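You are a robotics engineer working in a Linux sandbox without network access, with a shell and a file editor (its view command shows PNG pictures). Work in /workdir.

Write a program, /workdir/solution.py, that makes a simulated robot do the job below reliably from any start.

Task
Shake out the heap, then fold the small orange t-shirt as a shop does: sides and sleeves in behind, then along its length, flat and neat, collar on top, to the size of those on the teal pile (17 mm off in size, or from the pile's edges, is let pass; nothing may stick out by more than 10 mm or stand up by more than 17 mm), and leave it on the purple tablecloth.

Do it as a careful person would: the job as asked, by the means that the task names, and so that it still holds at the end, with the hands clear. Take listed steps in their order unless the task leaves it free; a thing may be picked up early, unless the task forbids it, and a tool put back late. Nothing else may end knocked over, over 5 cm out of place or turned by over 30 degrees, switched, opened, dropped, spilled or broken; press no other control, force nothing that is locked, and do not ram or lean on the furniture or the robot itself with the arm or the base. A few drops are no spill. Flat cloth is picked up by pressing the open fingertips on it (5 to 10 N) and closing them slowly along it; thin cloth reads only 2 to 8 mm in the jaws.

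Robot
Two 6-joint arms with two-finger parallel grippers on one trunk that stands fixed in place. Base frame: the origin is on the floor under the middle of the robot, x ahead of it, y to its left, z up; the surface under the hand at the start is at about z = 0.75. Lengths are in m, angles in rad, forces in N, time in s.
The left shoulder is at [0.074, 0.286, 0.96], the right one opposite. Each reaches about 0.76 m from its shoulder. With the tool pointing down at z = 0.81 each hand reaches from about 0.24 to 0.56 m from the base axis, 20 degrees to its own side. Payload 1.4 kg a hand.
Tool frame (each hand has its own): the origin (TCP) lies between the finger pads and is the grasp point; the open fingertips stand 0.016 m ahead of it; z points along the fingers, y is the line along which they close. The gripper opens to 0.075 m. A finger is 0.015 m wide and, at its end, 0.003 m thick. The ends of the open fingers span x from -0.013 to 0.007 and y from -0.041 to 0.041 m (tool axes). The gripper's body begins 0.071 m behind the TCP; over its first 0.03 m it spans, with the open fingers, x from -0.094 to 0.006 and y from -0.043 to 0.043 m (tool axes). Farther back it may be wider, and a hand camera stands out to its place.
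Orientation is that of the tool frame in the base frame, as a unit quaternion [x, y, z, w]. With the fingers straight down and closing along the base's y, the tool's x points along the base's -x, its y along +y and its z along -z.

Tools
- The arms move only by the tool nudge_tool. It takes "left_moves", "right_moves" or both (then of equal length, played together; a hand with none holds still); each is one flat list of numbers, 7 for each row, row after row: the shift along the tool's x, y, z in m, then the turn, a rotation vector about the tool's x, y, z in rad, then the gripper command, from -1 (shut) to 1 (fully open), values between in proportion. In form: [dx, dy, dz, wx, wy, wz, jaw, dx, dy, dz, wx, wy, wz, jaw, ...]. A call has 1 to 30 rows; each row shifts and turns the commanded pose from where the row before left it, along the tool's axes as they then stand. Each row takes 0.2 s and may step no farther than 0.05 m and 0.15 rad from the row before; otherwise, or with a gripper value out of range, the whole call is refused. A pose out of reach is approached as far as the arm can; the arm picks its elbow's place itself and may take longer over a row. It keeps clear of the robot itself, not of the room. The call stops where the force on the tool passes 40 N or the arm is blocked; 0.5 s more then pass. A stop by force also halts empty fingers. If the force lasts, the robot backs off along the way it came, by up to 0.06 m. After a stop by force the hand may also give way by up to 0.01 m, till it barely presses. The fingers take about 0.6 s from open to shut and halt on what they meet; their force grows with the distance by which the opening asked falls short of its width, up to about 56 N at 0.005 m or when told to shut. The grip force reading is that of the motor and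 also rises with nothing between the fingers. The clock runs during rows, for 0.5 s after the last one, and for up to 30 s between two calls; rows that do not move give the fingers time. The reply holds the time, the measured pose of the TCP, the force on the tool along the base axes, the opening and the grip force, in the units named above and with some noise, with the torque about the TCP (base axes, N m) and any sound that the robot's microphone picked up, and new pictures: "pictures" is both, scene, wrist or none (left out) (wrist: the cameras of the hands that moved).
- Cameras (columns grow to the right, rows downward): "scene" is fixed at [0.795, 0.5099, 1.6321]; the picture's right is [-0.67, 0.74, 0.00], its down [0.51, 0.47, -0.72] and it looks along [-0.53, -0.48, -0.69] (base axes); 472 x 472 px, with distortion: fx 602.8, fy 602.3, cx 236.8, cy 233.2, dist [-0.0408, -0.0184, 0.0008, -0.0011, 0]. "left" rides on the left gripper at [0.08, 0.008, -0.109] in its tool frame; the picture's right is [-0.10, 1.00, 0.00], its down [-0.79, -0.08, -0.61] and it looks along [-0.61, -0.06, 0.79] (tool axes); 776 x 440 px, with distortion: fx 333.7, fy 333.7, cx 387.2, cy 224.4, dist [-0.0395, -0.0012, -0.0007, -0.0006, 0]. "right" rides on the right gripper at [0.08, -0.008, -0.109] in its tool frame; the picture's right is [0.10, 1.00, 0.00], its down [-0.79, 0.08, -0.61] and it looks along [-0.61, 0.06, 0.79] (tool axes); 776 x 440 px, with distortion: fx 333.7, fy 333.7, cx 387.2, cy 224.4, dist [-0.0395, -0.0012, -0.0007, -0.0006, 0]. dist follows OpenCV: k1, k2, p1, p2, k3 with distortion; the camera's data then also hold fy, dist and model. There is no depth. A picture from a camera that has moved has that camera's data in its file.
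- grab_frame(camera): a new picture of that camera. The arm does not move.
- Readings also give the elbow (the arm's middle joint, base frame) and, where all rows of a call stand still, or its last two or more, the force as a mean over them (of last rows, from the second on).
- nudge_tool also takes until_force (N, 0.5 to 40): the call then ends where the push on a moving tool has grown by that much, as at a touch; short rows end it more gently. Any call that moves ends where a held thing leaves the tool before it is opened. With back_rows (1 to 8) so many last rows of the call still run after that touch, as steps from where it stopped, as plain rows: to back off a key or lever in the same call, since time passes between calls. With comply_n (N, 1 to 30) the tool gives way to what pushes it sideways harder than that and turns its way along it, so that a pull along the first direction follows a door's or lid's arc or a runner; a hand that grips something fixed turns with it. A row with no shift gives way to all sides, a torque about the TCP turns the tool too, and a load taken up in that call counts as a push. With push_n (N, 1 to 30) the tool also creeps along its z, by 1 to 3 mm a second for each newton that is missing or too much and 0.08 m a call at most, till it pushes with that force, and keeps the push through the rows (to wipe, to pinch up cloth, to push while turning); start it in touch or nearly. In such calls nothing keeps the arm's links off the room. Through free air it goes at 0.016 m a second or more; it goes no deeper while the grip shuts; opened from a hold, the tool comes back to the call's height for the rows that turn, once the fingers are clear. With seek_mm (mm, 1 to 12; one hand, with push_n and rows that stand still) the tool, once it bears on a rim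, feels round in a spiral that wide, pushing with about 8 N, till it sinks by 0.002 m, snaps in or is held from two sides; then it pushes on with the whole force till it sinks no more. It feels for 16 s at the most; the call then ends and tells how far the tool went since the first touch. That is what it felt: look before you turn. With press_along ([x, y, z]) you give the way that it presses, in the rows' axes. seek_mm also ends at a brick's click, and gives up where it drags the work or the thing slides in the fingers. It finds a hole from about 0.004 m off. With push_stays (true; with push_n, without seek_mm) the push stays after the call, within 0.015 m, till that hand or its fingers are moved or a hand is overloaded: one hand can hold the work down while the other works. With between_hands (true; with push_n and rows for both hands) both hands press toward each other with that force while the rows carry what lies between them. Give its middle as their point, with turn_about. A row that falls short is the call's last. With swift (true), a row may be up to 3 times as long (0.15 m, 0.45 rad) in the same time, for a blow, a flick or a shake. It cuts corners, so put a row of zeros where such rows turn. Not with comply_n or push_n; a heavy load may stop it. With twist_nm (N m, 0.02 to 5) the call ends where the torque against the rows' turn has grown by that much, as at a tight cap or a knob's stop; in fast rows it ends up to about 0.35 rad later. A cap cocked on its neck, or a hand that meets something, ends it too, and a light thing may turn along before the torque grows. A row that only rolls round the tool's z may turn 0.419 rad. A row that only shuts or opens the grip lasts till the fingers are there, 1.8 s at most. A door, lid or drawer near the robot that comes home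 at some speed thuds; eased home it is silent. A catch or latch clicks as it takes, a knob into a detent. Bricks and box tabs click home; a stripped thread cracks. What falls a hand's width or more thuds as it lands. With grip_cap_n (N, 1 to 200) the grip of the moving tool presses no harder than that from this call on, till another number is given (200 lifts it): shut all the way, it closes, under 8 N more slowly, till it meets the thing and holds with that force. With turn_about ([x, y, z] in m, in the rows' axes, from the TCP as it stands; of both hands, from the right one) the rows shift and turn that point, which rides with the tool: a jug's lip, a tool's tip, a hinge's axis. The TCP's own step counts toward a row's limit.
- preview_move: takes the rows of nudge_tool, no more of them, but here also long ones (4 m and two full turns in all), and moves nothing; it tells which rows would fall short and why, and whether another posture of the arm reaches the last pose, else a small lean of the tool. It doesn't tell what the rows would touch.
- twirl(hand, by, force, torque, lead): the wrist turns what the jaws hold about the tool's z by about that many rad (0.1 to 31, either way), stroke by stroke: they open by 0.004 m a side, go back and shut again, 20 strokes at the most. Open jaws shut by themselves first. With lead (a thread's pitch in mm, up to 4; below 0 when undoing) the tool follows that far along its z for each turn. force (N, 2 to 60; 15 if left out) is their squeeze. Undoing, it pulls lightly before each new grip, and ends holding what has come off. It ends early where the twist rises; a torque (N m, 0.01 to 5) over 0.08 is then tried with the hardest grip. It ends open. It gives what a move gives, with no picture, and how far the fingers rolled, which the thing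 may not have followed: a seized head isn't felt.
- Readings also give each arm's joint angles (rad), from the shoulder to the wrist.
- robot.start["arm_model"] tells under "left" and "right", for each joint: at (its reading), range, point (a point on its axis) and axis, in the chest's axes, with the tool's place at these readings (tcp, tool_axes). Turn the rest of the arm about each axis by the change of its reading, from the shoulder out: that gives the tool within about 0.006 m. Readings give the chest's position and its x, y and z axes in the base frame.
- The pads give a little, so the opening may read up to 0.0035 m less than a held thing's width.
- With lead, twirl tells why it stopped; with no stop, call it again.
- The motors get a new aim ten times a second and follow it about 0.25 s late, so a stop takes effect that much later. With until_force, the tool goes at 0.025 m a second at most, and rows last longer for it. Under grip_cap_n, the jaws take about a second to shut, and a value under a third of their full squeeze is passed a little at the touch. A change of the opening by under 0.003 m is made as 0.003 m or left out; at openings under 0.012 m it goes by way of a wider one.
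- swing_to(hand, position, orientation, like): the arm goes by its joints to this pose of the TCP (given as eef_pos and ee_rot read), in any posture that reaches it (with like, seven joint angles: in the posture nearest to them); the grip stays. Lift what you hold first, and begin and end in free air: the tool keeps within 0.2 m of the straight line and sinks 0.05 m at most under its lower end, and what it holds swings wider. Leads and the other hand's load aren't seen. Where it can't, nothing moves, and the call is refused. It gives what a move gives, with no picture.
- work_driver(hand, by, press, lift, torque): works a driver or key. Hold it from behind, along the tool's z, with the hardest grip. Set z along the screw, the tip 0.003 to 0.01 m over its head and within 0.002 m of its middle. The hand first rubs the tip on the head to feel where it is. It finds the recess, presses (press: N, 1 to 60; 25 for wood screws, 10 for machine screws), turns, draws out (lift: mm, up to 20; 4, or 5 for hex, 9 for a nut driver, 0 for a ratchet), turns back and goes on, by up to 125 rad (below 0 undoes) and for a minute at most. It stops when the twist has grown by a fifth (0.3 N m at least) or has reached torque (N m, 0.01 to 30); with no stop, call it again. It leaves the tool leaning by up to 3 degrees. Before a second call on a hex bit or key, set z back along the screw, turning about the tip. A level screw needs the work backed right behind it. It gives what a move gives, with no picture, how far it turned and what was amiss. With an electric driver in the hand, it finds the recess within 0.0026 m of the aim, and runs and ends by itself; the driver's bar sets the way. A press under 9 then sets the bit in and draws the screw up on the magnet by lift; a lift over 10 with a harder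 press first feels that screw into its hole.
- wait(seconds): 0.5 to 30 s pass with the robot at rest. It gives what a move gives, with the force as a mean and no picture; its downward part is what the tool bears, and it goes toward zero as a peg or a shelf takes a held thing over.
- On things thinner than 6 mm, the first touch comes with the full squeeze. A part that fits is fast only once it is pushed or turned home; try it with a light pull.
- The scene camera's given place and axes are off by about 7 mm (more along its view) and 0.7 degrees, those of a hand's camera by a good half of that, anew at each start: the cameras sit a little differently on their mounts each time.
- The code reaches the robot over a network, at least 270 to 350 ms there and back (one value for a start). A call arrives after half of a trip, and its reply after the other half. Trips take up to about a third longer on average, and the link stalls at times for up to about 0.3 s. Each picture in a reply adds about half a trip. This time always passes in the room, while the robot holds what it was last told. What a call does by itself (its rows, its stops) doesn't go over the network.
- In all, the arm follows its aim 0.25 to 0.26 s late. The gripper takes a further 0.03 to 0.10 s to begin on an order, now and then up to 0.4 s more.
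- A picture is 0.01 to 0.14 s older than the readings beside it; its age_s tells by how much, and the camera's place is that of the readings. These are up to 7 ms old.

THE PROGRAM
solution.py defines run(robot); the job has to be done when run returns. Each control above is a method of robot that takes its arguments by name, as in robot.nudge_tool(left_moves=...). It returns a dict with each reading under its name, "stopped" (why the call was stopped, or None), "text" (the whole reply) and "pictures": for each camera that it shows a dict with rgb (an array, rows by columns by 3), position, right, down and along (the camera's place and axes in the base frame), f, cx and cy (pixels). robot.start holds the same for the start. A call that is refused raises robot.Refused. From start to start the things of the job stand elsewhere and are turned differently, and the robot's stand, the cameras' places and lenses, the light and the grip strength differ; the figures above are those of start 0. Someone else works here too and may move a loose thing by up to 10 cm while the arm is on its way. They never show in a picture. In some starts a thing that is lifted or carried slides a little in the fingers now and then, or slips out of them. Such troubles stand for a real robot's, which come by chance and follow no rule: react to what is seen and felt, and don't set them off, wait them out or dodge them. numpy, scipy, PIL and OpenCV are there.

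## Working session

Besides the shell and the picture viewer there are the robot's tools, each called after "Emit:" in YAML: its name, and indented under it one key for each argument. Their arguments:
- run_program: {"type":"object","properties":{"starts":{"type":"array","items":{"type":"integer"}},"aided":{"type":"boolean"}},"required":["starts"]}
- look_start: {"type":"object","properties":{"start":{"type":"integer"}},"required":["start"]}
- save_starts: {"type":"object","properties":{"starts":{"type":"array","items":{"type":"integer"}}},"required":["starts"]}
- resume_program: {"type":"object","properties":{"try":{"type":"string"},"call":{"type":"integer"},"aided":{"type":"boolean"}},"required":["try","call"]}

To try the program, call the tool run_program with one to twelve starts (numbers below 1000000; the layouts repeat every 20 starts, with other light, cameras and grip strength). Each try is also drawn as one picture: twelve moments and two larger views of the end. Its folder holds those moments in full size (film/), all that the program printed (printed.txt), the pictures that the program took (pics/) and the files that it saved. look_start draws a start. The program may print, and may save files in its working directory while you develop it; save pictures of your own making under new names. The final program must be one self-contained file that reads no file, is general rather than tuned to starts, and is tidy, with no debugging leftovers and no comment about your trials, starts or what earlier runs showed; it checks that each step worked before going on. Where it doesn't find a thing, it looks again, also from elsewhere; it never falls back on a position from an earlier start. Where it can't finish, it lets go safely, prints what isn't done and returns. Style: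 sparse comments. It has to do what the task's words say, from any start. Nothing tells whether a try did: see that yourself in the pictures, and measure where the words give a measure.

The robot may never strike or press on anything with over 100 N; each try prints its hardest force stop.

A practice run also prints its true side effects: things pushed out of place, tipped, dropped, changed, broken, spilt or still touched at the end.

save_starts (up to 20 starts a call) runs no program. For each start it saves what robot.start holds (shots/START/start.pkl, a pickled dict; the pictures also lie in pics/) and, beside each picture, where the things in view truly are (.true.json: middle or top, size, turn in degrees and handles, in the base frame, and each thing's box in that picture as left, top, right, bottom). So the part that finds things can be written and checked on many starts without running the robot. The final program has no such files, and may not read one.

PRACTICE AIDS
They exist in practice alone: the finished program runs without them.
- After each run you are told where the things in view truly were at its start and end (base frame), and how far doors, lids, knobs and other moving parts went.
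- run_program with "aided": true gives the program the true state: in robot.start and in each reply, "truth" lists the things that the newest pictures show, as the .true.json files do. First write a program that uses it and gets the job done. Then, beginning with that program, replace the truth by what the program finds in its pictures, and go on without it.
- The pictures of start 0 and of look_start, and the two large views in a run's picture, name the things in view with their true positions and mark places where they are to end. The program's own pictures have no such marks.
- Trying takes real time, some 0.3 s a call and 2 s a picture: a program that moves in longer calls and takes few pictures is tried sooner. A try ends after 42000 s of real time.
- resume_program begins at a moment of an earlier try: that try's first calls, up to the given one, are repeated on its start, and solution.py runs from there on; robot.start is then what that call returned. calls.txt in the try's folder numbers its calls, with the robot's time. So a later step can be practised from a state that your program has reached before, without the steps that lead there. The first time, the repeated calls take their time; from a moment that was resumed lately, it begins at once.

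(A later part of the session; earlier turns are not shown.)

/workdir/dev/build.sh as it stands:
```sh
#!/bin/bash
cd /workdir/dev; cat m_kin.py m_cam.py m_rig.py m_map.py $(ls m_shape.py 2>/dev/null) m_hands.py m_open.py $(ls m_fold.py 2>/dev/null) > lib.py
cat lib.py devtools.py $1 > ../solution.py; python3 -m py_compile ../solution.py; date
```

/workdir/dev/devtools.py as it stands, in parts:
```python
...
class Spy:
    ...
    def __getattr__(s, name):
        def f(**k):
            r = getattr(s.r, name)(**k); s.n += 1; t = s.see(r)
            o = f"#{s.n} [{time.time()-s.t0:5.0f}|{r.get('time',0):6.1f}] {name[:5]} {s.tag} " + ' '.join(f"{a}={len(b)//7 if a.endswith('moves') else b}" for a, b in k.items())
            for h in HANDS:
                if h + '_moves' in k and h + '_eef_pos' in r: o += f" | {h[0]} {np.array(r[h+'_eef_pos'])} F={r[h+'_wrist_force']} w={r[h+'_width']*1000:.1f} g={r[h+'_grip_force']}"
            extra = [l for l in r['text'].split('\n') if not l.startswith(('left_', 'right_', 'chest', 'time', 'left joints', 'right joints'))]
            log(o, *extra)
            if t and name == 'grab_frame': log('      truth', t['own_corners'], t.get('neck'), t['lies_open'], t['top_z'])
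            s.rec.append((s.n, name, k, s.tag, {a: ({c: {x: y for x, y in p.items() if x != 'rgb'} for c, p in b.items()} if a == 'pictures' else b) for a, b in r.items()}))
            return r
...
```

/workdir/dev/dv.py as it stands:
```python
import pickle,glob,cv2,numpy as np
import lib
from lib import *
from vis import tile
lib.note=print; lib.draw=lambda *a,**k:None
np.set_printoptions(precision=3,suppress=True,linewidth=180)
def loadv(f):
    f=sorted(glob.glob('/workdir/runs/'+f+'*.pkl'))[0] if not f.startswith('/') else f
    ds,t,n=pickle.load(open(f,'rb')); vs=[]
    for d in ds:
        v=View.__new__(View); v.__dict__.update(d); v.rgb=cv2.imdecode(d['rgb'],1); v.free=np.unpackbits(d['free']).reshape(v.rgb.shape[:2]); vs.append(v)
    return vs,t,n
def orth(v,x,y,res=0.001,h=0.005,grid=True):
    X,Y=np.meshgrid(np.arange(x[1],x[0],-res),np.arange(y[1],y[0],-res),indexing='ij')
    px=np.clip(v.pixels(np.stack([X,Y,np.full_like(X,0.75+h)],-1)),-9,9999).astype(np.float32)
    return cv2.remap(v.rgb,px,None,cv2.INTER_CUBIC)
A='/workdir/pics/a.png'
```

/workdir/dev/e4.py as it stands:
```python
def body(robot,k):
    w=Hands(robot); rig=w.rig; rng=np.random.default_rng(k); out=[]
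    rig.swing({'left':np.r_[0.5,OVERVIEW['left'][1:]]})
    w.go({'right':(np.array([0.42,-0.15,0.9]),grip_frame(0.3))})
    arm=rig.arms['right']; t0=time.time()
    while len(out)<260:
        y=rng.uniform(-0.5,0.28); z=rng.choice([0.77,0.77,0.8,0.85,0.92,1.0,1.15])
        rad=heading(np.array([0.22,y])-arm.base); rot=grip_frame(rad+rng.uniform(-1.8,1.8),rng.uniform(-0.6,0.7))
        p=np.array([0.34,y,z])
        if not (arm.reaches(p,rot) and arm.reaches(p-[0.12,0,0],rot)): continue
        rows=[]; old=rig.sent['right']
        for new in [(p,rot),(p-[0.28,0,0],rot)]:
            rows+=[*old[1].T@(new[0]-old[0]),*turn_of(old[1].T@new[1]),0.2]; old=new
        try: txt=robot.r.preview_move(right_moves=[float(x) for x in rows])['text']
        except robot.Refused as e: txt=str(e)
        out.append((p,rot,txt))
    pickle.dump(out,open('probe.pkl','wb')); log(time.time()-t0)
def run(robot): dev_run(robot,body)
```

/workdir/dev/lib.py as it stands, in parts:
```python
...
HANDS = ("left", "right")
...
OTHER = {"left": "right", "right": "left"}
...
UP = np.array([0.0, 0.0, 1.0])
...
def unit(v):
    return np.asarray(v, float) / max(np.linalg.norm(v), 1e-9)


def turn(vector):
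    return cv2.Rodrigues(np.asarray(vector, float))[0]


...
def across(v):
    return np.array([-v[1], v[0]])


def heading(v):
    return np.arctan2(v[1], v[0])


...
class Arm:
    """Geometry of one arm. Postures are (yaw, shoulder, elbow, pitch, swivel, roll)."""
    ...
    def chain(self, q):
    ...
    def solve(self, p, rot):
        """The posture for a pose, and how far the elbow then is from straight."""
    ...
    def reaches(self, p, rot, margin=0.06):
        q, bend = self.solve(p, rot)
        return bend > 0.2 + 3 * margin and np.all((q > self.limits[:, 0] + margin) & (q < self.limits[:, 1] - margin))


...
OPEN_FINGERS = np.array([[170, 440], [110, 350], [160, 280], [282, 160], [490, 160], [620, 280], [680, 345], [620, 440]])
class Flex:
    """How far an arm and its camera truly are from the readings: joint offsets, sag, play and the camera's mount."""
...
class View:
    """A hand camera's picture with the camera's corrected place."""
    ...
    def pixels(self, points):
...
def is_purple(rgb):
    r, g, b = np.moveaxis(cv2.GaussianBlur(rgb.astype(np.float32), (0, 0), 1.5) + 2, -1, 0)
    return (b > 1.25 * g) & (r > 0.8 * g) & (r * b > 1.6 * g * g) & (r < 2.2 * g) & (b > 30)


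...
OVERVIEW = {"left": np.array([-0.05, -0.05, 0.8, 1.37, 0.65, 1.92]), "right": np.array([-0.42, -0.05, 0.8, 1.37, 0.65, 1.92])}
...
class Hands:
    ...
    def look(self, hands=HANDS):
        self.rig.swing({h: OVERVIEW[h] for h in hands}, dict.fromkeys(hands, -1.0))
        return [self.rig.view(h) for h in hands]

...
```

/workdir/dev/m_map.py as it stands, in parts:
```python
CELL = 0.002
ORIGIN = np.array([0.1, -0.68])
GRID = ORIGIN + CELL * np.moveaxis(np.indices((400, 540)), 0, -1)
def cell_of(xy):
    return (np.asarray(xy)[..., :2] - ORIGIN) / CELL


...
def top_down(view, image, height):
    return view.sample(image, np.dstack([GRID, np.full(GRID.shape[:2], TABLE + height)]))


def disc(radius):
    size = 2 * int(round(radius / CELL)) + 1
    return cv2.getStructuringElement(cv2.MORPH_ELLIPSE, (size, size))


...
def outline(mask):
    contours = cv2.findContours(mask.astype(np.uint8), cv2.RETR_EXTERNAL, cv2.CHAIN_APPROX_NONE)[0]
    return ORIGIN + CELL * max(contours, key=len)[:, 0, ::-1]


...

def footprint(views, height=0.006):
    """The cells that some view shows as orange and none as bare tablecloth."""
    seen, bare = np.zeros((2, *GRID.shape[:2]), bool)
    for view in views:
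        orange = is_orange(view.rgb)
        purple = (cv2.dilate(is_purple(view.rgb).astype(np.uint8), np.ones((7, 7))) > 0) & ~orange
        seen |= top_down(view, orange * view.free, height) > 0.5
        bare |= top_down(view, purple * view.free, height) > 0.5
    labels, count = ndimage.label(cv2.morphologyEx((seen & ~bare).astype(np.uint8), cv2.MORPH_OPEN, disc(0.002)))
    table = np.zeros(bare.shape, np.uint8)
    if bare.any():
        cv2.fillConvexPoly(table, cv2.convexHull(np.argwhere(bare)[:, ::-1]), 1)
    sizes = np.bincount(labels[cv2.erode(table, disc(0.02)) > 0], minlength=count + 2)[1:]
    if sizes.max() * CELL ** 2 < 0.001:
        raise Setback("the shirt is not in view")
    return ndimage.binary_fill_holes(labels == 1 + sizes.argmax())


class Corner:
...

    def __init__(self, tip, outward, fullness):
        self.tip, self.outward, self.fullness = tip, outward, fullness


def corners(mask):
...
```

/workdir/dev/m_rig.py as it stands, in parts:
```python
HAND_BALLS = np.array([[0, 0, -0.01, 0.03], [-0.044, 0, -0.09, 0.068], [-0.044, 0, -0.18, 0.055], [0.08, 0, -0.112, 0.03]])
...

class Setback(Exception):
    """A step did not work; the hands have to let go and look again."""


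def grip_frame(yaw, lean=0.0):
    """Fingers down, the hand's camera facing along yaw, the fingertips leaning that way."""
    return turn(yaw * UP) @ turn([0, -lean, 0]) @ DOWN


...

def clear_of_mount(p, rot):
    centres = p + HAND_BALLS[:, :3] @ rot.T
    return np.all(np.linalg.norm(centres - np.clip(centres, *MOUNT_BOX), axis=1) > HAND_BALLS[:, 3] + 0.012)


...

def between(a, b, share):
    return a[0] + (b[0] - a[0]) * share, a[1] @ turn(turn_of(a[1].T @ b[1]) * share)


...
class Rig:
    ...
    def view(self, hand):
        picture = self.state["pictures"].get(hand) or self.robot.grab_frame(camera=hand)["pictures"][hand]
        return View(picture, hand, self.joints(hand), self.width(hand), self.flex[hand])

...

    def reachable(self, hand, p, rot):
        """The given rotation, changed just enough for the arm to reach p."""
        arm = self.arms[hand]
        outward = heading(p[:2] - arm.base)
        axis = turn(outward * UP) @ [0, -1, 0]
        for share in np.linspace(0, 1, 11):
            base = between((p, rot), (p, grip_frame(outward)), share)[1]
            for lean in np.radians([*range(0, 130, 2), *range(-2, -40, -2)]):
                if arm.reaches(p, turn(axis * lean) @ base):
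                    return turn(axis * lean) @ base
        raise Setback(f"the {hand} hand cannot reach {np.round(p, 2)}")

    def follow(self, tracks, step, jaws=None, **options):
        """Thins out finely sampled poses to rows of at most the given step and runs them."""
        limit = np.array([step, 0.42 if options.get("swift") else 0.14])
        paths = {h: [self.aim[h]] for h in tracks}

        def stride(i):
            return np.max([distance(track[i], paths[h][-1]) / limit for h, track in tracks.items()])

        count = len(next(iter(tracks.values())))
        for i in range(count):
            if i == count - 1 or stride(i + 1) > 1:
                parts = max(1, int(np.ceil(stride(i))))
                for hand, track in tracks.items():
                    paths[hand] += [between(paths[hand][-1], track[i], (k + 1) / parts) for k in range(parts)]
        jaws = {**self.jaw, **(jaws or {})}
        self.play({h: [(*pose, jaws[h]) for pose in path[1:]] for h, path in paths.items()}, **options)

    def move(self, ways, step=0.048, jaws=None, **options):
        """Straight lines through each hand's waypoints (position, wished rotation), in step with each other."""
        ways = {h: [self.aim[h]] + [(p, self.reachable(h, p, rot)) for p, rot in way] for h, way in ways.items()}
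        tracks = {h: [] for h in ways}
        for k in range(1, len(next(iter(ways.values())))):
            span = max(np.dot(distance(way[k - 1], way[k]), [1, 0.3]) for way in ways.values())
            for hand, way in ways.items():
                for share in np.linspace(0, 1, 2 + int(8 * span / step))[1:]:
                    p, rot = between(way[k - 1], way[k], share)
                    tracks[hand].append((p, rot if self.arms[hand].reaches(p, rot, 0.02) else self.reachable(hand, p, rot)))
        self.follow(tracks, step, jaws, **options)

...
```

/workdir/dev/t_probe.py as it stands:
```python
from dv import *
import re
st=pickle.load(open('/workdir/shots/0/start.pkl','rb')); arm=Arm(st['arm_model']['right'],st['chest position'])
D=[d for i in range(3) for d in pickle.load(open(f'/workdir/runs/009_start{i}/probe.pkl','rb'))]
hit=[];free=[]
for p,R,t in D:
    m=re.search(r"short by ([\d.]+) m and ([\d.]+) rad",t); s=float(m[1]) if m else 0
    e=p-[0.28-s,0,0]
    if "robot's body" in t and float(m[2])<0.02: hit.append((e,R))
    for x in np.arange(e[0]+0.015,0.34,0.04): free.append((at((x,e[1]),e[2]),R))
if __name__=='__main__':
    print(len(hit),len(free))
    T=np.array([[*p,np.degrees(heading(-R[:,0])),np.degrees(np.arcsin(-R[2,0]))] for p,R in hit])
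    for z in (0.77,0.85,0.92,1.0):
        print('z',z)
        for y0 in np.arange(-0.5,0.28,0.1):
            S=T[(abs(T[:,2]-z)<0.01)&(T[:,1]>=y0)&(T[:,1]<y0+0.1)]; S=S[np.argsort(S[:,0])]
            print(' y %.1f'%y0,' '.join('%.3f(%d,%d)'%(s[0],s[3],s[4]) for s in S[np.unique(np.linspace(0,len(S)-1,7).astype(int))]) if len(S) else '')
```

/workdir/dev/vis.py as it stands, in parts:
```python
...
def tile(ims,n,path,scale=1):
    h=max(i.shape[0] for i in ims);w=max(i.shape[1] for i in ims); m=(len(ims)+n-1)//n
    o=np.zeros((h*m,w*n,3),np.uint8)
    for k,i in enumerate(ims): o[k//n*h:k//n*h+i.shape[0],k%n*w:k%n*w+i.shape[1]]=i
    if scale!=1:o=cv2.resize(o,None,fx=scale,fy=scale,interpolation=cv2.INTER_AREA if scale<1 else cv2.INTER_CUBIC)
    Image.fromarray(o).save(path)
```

```bash
cd /workdir/dev; cat > t_over.py <<'E'
from t_probe import *
B=np.array([[0,0,0,0.028],[-0.042,0,-0.068,0.074],[-0.034,0,-0.16,0.055],[0.08,0,-0.12,0.028]])
arms={h:Arm(st['arm_model'][h],st['chest position']) for h in HANDS}
print(arms['left'].limits.T)
X,Y=np.meshgrid(np.arange(0.16,0.78,0.03),np.arange(-0.52,0.3,0.03)); pts=np.c_[X.ravel(),Y.ravel(),np.full(X.size,0.75)]
pts=pts[~((pts[:,0]>0.6)&(pts[:,1]>0.05))]
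rng=np.random.default_rng(0)
def mk(h):
    v=View(st['pictures'][h],h,np.array(st[h+'_joint angles'])[arms[h].used],0,Flex(arms[h])); p,R=arms[h].chain(v.q)[:2]
    return v,R.T@(v.position-p),R.T@v.axes
V={h:mk(h) for h in HANDS}
def balls(h,q):
    p,R,J,_=arms[h].chain(q)
    return np.r_[np.c_[np.r_[np.linspace(J[1],J[2],5),np.linspace(J[2],J[3],5),J[4:5]],np.full(11,0.055)],np.c_[p+B[:,:3]@R.T,B[:,3]]]
def score(Q,det=False):
    bl={h:balls(h,Q[h]) for h in HANDS}; seen=[];res=[]
    for h in HANDS:
        a=arms[h]; q=Q[h]
        p,R=a.chain(q)[:2]
        if not a.reaches(p,R,0.1) or np.abs(a.solve(p,R)[0]-q).max()>0.05: return -9
        v,cp,cR=V[h]; v.position=p+R@cp; v.axes=R@cR; px=v.pixels(pts)
        ins=(px[:,0]>20)&(px[:,0]<756)&(px[:,1]>20)&(px[:,1]<420); ins[ins]=v.free[px[ins,1].astype(int),px[ins,0].astype(int)]>0
        d=pts-v.position; L=np.linalg.norm(d,axis=1); d/=L[:,None]; ob=np.r_[bl[h][:10],bl[OTHER[h]]]; rel=ob[:,:3]-v.position
        t=d@rel.T; ins&=~np.any((t>0)&((rel**2).sum(1)-t*t<ob[:,3]**2),axis=1)
        seen.append(ins); res.append(np.mean(L/np.abs(d[:,2])))
        if det: print(h,q.round(2).tolist(),v.position,v.axes[:,2],ins.mean().round(2),res[-1].round(2))
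    gap=np.min(np.linalg.norm(bl['left'][:,None,:3]-bl['right'][:,:3],axis=2)-bl['left'][:,3:]-bl['right'][:,3])
    return np.mean(seen)+2*np.mean(seen[0]|seen[1])-0.6*np.mean(res)-10*max(0,0.04-gap)
print(score(OVERVIEW,1))
for sl,sr in ((1,1),(1,-1),(-1,1),(-1,-1)):
    Q={'left':OVERVIEW['left']*[1,1,1,1,sl,sl],'right':OVERVIEW['right']*[sr,1,1,1,sr,sr]}; s=score(Q)
    for i in range(4000):
        N={h:Q[h]+rng.normal(size=6)*rng.choice([0.03,0.1,0.3])*(rng.random(6)<0.4) for h in HANDS}; n=score(N)
        if n>s: Q,s=N,n
    print(score(Q,1))
E
python3 t_over.py
```

```text
[[-2.583 -1.536  0.035 -1.536  0.035 -2.059]
 [ 3.019  2.059  3.054  1.536  3.107  2.059]]
left [-0.05, -0.05, 0.8, 1.37, 0.65, 1.92] [0.226 0.191 1.466] [ 0.743 -0.233 -0.627] 0.83 1.05
right [-0.42, -0.05, 0.8, 1.37, 0.65, 1.92] [ 0.254 -0.257  1.466] [ 0.779 -0.052 -0.625] 0.52 0.9
1.8295075243740866
left [-0.24, 0.17, 0.91, 1.36, 0.55, 1.96] [0.365 0.263 1.408] [ 0.527 -0.245 -0.814] 0.89 1.05
right [-0.57, 0.23, 1.48, 1.41, 0.61, 1.95] [ 0.434 -0.403  1.234] [ 0.046  0.341 -0.939] 0.72 0.8
2.246576376134759
left [-0.19, 0.13, 0.89, 1.34, 0.55, 1.96] [0.339 0.243 1.425] [ 0.579 -0.257 -0.774] 0.88 1.04
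right [-0.33, 0.37, 0.88, 1.28, 0.86, -1.95] [ 0.502 -0.501  1.215] [ 0.212  0.908 -0.362] 0.63 0.93
2.15637472583596
left [-0.29, -0.24, 1.08, 1.4, 0.84, -1.89] [0.315 0.423 1.341] [ 0.282 -0.902 -0.326] 0.88 1.31
right [-0.77, -0.18, 1.91, 1.35, 0.6, 1.91] [ 0.326 -0.398  1.233] [ 0.156  0.292 -0.943] 0.77 0.82
2.1883174509703096
-9
```

```bash
cd /workdir/dev; python3 - <<'E'
from dv import *
from PIL import Image
ims=[]
for f in ['008_start2/pics/082_left.png','008_start9/pics/037_right.png','008_start5/pics/070_right.png','008_start9/pics/026_left.png']:
    g=glob.glob('/workdir/runs/'+f)
    if not g: print(f, sorted(x.split('/')[-1] for x in glob.glob('/workdir/runs/'+f.rsplit('/',1)[0]+'/*.png'))[14:30]); continue
    im=np.array(Image.open(g[0]).convert('RGB')); cv2.polylines(im,[OPEN_FINGERS],True,(0,255,0)); ims.append(im)
if ims: tile(ims,2,A,0.8)
E
```

```text
008_start2/pics/082_left.png ['021_right.png', '023_left.png', '024_right.png', '027_left.png', '028_right.png', '031_left.png', '043_right.png', '046_right.png', '061_left.png', '064_left.png', '078_right.png', '081_right.png', '100_left.png', '101_right.png', '103_left.png', '106_left.png']
008_start9/pics/037_right.png ['021_right.png', '023_left.png', '024_right.png', '027_left.png', '028_right.png', '031_left.png', '043_right.png', '046_right.png', '061_left.png', '064_left.png', '083_left.png', '084_right.png', '087_right.png', '088_left.png', '106_left.png', '107_right.png']
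008_start5/pics/070_right.png ['022_right.png', '024_left.png', '025_right.png', '028_left.png', '029_right.png', '032_left.png', '044_right.png', '047_right.png', '062_left.png', '064_left.png', '085_left.png', '086_right.png', '089_right.png', '091_left.png', '092_right.png', '095_right.png']
008_start9/pics/026_left.png ['021_right.png', '023_left.png', '024_right.png', '027_left.png', '028_right.png', '031_left.png', '043_right.png', '046_right.png', '061_left.png', '064_left.png', '083_left.png', '084_right.png', '087_right.png', '088_left.png', '106_left.png', '107_right.png']
```

```bash
cd /workdir/dev; python3 - <<'E'
from dv import *
from PIL import Image
ims=[]
for f in ['008_start2/pics/103_left.png','008_start9/pics/046_right.png','008_start5/pics/089_right.png','008_start9/pics/031_left.png']:
    im=np.array(Image.open('/workdir/runs/'+f).convert('RGB')); p=is_purple(im); im[p^(cv2.erode(p.astype(np.uint8),None)>0)]=255; cv2.polylines(im,[OPEN_FINGERS],True,(0,255,0)); ims.append(im)
tile(ims,2,A,0.8)
E
```

```text
(no output)
```

View /workdir/pics/a.png

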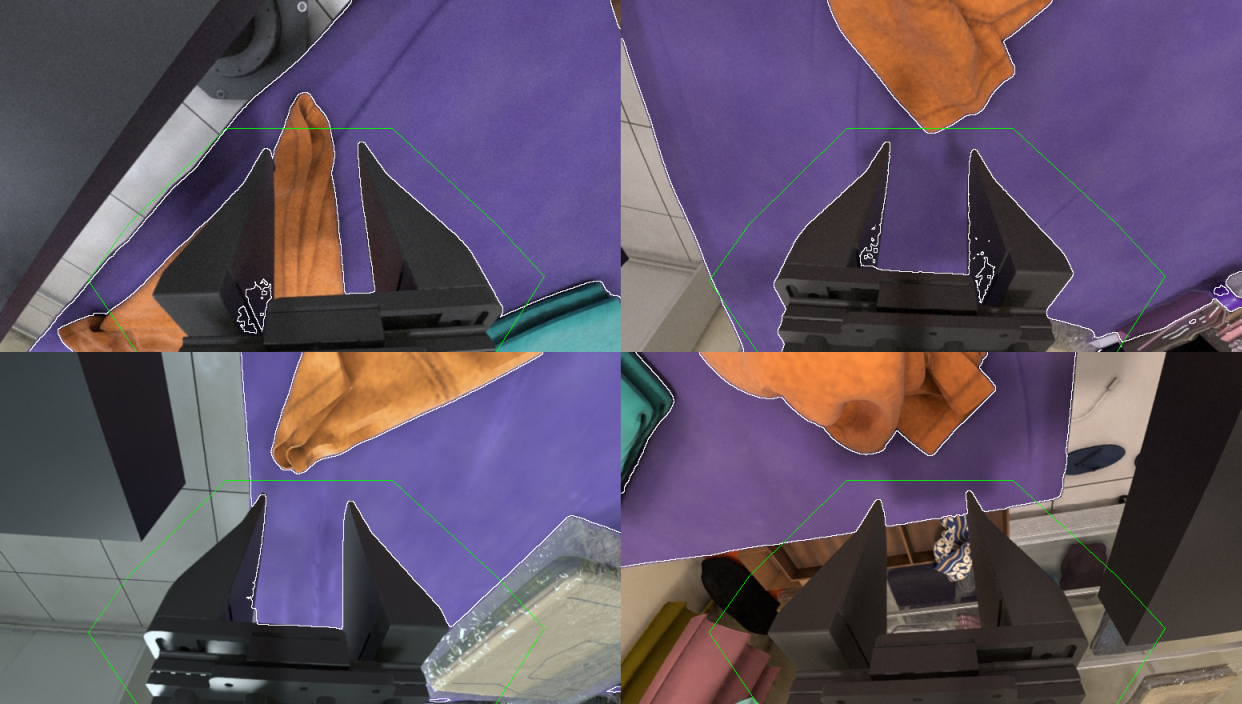

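```bash
cd /workdir/dev; python3 - <<'E'
import re
s=open('m_cam.py').read()
s=re.sub(r"OPEN_FINGERS = .*\n","OPEN_FINGERS = np.array([[170, 440], [110, 350], [160, 260], [620, 260], [680, 345], [620, 440]])\n",s)
open('m_cam.py','w').write(s)
s=open('m_rig.py').read()
s=re.sub(r"HAND_BALLS = .*\nMOUNT_BOX = .*\n","""HAND_BALLS = np.array([[0, 0, 0, 0.028], [-0.042, 0, -0.075, 0.07], [-0.04, 0, -0.16, 0.055], [0.08, 0, -0.12, 0.028]])
BODY_BOXES = np.array([[[-1, -0.42, 0.76], [0.16, 0.42, 0.875]], [[-1, -0.35, 0.76], [0.11, 0.35, 1.02]]])
""",s)
a=s.index("def clear_of_mount"); b=s.index("def between")
s=s[:a]+'''def body_gap(p, rot):
    centres = (p + HAND_BALLS[:, :3] @ rot.T)[:, None]
    return np.min(np.linalg.norm(centres - np.clip(centres, BODY_BOXES[:, 0], BODY_BOXES[:, 1]), axis=2) - HAND_BALLS[:, 3:])


'''+s[b:]
a=s.index("    def reachable"); b=s.index("    def follow")
s=s[:a]+'''    def can(self, hand, p, rot, margin=0.06):
        return self.arms[hand].reaches(p, rot, margin) and body_gap(p, rot) > 0.012 + 0.1 * margin

    def arms_gap(self, poses):
        balls = []
        for hand, (p, rot) in poses.items():
            joints = self.arms[hand].chain(self.arms[hand].solve(p, rot)[0])[2]
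            links = np.r_[np.linspace(joints[2], joints[3], 6), joints[4:5]]
            balls.append(np.r_[np.c_[links, np.full(7, 0.045)], np.c_[p + HAND_BALLS[:, :3] @ rot.T, HAND_BALLS[:, 3]]])
        return np.min(np.linalg.norm(balls[0][:, None, :3] - balls[1][:, :3], axis=2) - balls[0][:, 3:] - balls[1][:, 3])

    def reachable(self, hand, p, rot):
        """The given rotation, changed just enough for the arm to reach p."""
        outward = heading(p[:2] - self.arms[hand].base)
        axis = turn(outward * UP) @ [0, -1, 0]
        for share in np.linspace(0, 1, 11):
            base = between((p, rot), (p, grip_frame(outward)), share)[1]
            for lean in np.radians(sorted(range(-40, 130, 2), key=abs)):
                if self.can(hand, p, turn(axis * lean) @ base):
                    return turn(axis * lean) @ base
        raise Setback(f"the {hand} hand cannot reach {np.round(p, 2)}")

    def upright(self, hand, p, yaw):
        """The pose at p that comes nearest to fingers down at this yaw, and how far it is from that."""
        for cost, extra, lean in sorted((a * a + 3 * b * b, a, b) for a in np.radians(range(-180, 180, 10)) for b in LEANS):
            if self.can(hand, p, grip_frame(yaw + extra, lean), 0.08):
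                return grip_frame(yaw + extra, lean), cost
        return grip_frame(yaw), np.inf

'''+s[b:]
s=s.replace("rot if self.arms[hand].reaches(p, rot, 0.02) else","rot if self.can(hand, p, rot, 0.02) else")
s=s.replace("\n\nclass Setback","LEANS = np.radians([0, 10, 20, 27, 33, 38, -10, -20])\n\n\nclass Setback")
open('m_rig.py','w').write(s)
s=open('m_map.py').read()
s=s.replace('''def footprint(views, height=0.006):
    """The cells that some view shows as orange and none as bare tablecloth."""
''','''def survey(views, height=0.006):
    """The cells that some view shows as orange, and those that some view shows as bare tablecloth."""
''').replace('''> 0.5
    labels, count = ndimage.label(cv2.morph''','''> 0.5
    return seen, bare


def footprint(views, height=0.006):
    seen, bare = survey(views, height)
    labels, count = ndimage.label(cv2.morph''')
s=s.replace('''    def __init__(self, tip, outward, fullness):
        self.tip, self.outward, self.fullness = tip, outward, fullness
''','''    def __init__(self, tip, outward, fullness=0.5, bite=0.017):
        self.tip, self.outward, self.fullness = tip, outward, fullness
        self.grip = tip - bite * outward
''')
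s+='''

def local_shift(mask, view, point):
    """How far the cloth around a point lies from where the mask has it, and how well it then agrees."""
    seen, bare = survey([view])
    i, j = np.round(cell_of(point)).astype(int) + 50
    patch = np.pad(seen.astype(np.float32) - bare, 50)[i - 22:i + 23, j - 22:j + 23] * disc(0.044)
    around = np.pad(2 * mask.astype(np.float32) - 1, 50)[i - 32:i + 33, j - 32:j + 33]
    shifts = CELL * (10 - np.moveaxis(np.indices((21, 21)), 0, -1))
    scores = cv2.matchTemplate(around, patch, cv2.TM_CCORR) / max(np.abs(patch).sum(), 400) - np.linalg.norm(shifts, axis=2)
    return shifts.reshape(-1, 2)[scores.argmax()], scores.max() * (np.sum(patch > 0) > 100)
'''
open('m_map.py','w').write(s)
E
cat > m_shape.py <<'E'


# Half of a child's t-shirt, from the hem to the collar, measured from the middle of the neck.
HALF = np.array([[0.155, -0.42], [0.159, -0.181], [0.195, -0.19], [0.25, -0.105], [0.2, -0.069], [0.135, -0.038],
                 [0.061, -0.003], [0.052, 0.008], [0.028, -0.004]])
HEM, CUFF, SLEEVE = HALF[0], HALF[2:4].mean(axis=0), HALF[3]


def dense(polygon, step=0.006):
    return np.concatenate([np.linspace(a, b, 1 + int(np.linalg.norm(b - a) / step), endpoint=False)
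                           for a, b in zip(polygon, np.roll(polygon, -1, axis=0))])


PATTERN = dense(np.r_[HALF, HALF[::-1] * [-1, 1]])


def filled(polygons):
    canvas = np.zeros(GRID.shape[:2], np.uint8)
    for polygon in polygons:
        cv2.fillPoly(canvas, [np.round(16 * cell_of(polygon)[:, ::-1]).astype(np.int32)], 1, shift=4)
    return canvas.view(bool)


def middle(mask):
    moments = cv2.moments(mask.astype(np.uint8), True)
    return ORIGIN + CELL * np.array([moments["m01"], moments["m10"]]) / moments["m00"]


class Lie:
    """The pattern as it lies on the table: (x, y, angle), and (angle, offset) of one crease if it is doubled over."""

    def __init__(self, shape, values, mask=None):
        self.shape, self.values = shape, np.array(values, float)
        self.axes = turn(values[2] * UP)[:2, :2].T
        self.creased = len(values) > 3
        self.normal, self.offset = (turn(values[3] * UP)[:2, 0], values[4]) if self.creased else (np.zeros(2), 1)
        if mask is not None:
            own = self.silhouette()
            self.match = np.count_nonzero(own & mask) / np.count_nonzero(own | mask)

    def beyond(self, points):
        return (points @ self.normal - self.offset)[..., None]

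    def place(self, points):
        points = np.asarray(points, float)
        return self.values[:2] + (points - 2 * np.maximum(self.beyond(points), 0) * self.normal) @ self.axes

    def silhouette(self):
        limits = (np.maximum, np.minimum)[:1 + self.creased]
        return filled([self.place(self.shape - limit(self.beyond(self.shape), 0) * self.normal) for limit in limits])

    def refined(self, mask):
        steps = np.diag([0.015, 0.015, 0.08, 0.08, 0.015][:len(self.values)])
        best = minimize(lambda v: -Lie(self.shape, v, mask).match, self.values, method="Nelder-Mead",
                        options={"initial_simplex": [self.values, *(self.values + steps)], "xatol": 5e-4, "fatol": 5e-4})
        return Lie(self.shape, best.x, mask)

    def free_corner(self, point, tips):
        """The tip of the outline that is this corner of the pattern, if no other layer lies there."""
        facing = point - 2 * self.beyond(point) * self.normal
        inside = cv2.pointPolygonTest(self.shape.astype(np.float32), tuple(facing), True)
        if np.linalg.norm(facing - point) > 0.09 and inside > -0.025:
            return None
        near = [c for c in tips if np.linalg.norm(c.tip - self.place(point)) < 0.055]
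        return min(near, key=lambda c: np.linalg.norm(c.tip - self.place(point)) + 0.15 * c.fullness, default=None)


def fit_lie(mask, shape=PATTERN, crease=(), angles=np.radians(range(0, 360, 15))):
    centre = middle(Lie(shape, [0.5, 0.1, 0, *crease]).silhouette()) - [0.5, 0.1]
    tries = [Lie(shape, [*(middle(mask) - turn(a * UP)[:2, :2] @ centre), a, *crease], mask) for a in angles]
    return max((lie.refined(mask) for lie in sorted(tries, key=lambda lie: -lie.match)[:2]), key=lambda lie: lie.match)


def recognise(mask):
    lies = [fit_lie(mask)]
    for a, b in ((SLEEVE, SLEEVE), (HEM, SLEEVE), (SLEEVE, HEM)):
        normal = unit(across(a - b * [-1, 1]))
        lies.append(fit_lie(mask, crease=(heading(normal), normal @ a)))
    return max(lies, key=lambda lie: lie.match - 0.04 * lie.creased)


def shows_print(views, mask):
    inner = cv2.erode(mask.astype(np.uint8), disc(0.02)) > 0
    return np.sum(inner & ~survey(views)[0]) * CELL ** 2 > 0.0006


def edge_between(mask, a, b, band=0.025):
    """The two points moved sideways onto the straight line that fits the outline between them."""
    along, length = unit(b - a), np.linalg.norm(b - a)
    t, off = ((outline(mask) - a) @ np.array([along, across(along)]).T).T
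    near = (t > 0.01) & (t < length - 0.01) & (np.abs(off) < band)
    if near.sum() < 0.3 * length / CELL:
        raise Setback("an edge of the shirt is not where it should be")
    share, off = t[near] / length, off[near]
    ends = least_squares(lambda e: e[0] + (e[1] - e[0]) * share - off, [np.median(off)] * 2, loss="soft_l1", f_scale=0.001).x
    return np.array([a, b]) + np.outer(ends, across(along))
E
./build.sh e4.py; python3 - <<'E'
from dv import *
import time
ims=[]; seen=set()
for f in sorted(glob.glob('/workdir/runs/008_start*/d*look.pkl')):
    vs,t,n=loadv(f); key=(f.split('/')[3],t['lies_open'])
    if key in seen or t['lies_open']<0.25: continue
    seen.add(key); m=footprint(vs); t0=time.time(); L=recognise(m); dt=time.time()-t0
    im=top_down(vs[0],vs[0].rgb,0.006).astype(np.uint8); px=lambda p:np.round(cell_of(p)[...,::-1]).astype(np.int32)
    cv2.polylines(im,[px(L.place(PATTERN))],True,(255,255,255)); tips=corners(m)
    for P,col in ((HEM,(0,255,0)),(SLEEVE,(0,255,255))):
        for s in (1,-1):
            c=L.free_corner(P*[s,1],tips)
            if c: cv2.circle(im,px(c.tip).tolist(),5,col,-1)
    im=np.ascontiguousarray(im[::-1,::-1][85:385,90:450]); cv2.putText(im,'%s %.2f %d %.1fs'%(key[0][9:],L.match,shows_print(vs,m),dt),(120,20),0,0.6,(255,255,255)); ims.append(im)
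tile(ims,6,A,0.8)
E
```

```text
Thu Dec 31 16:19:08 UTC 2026
```

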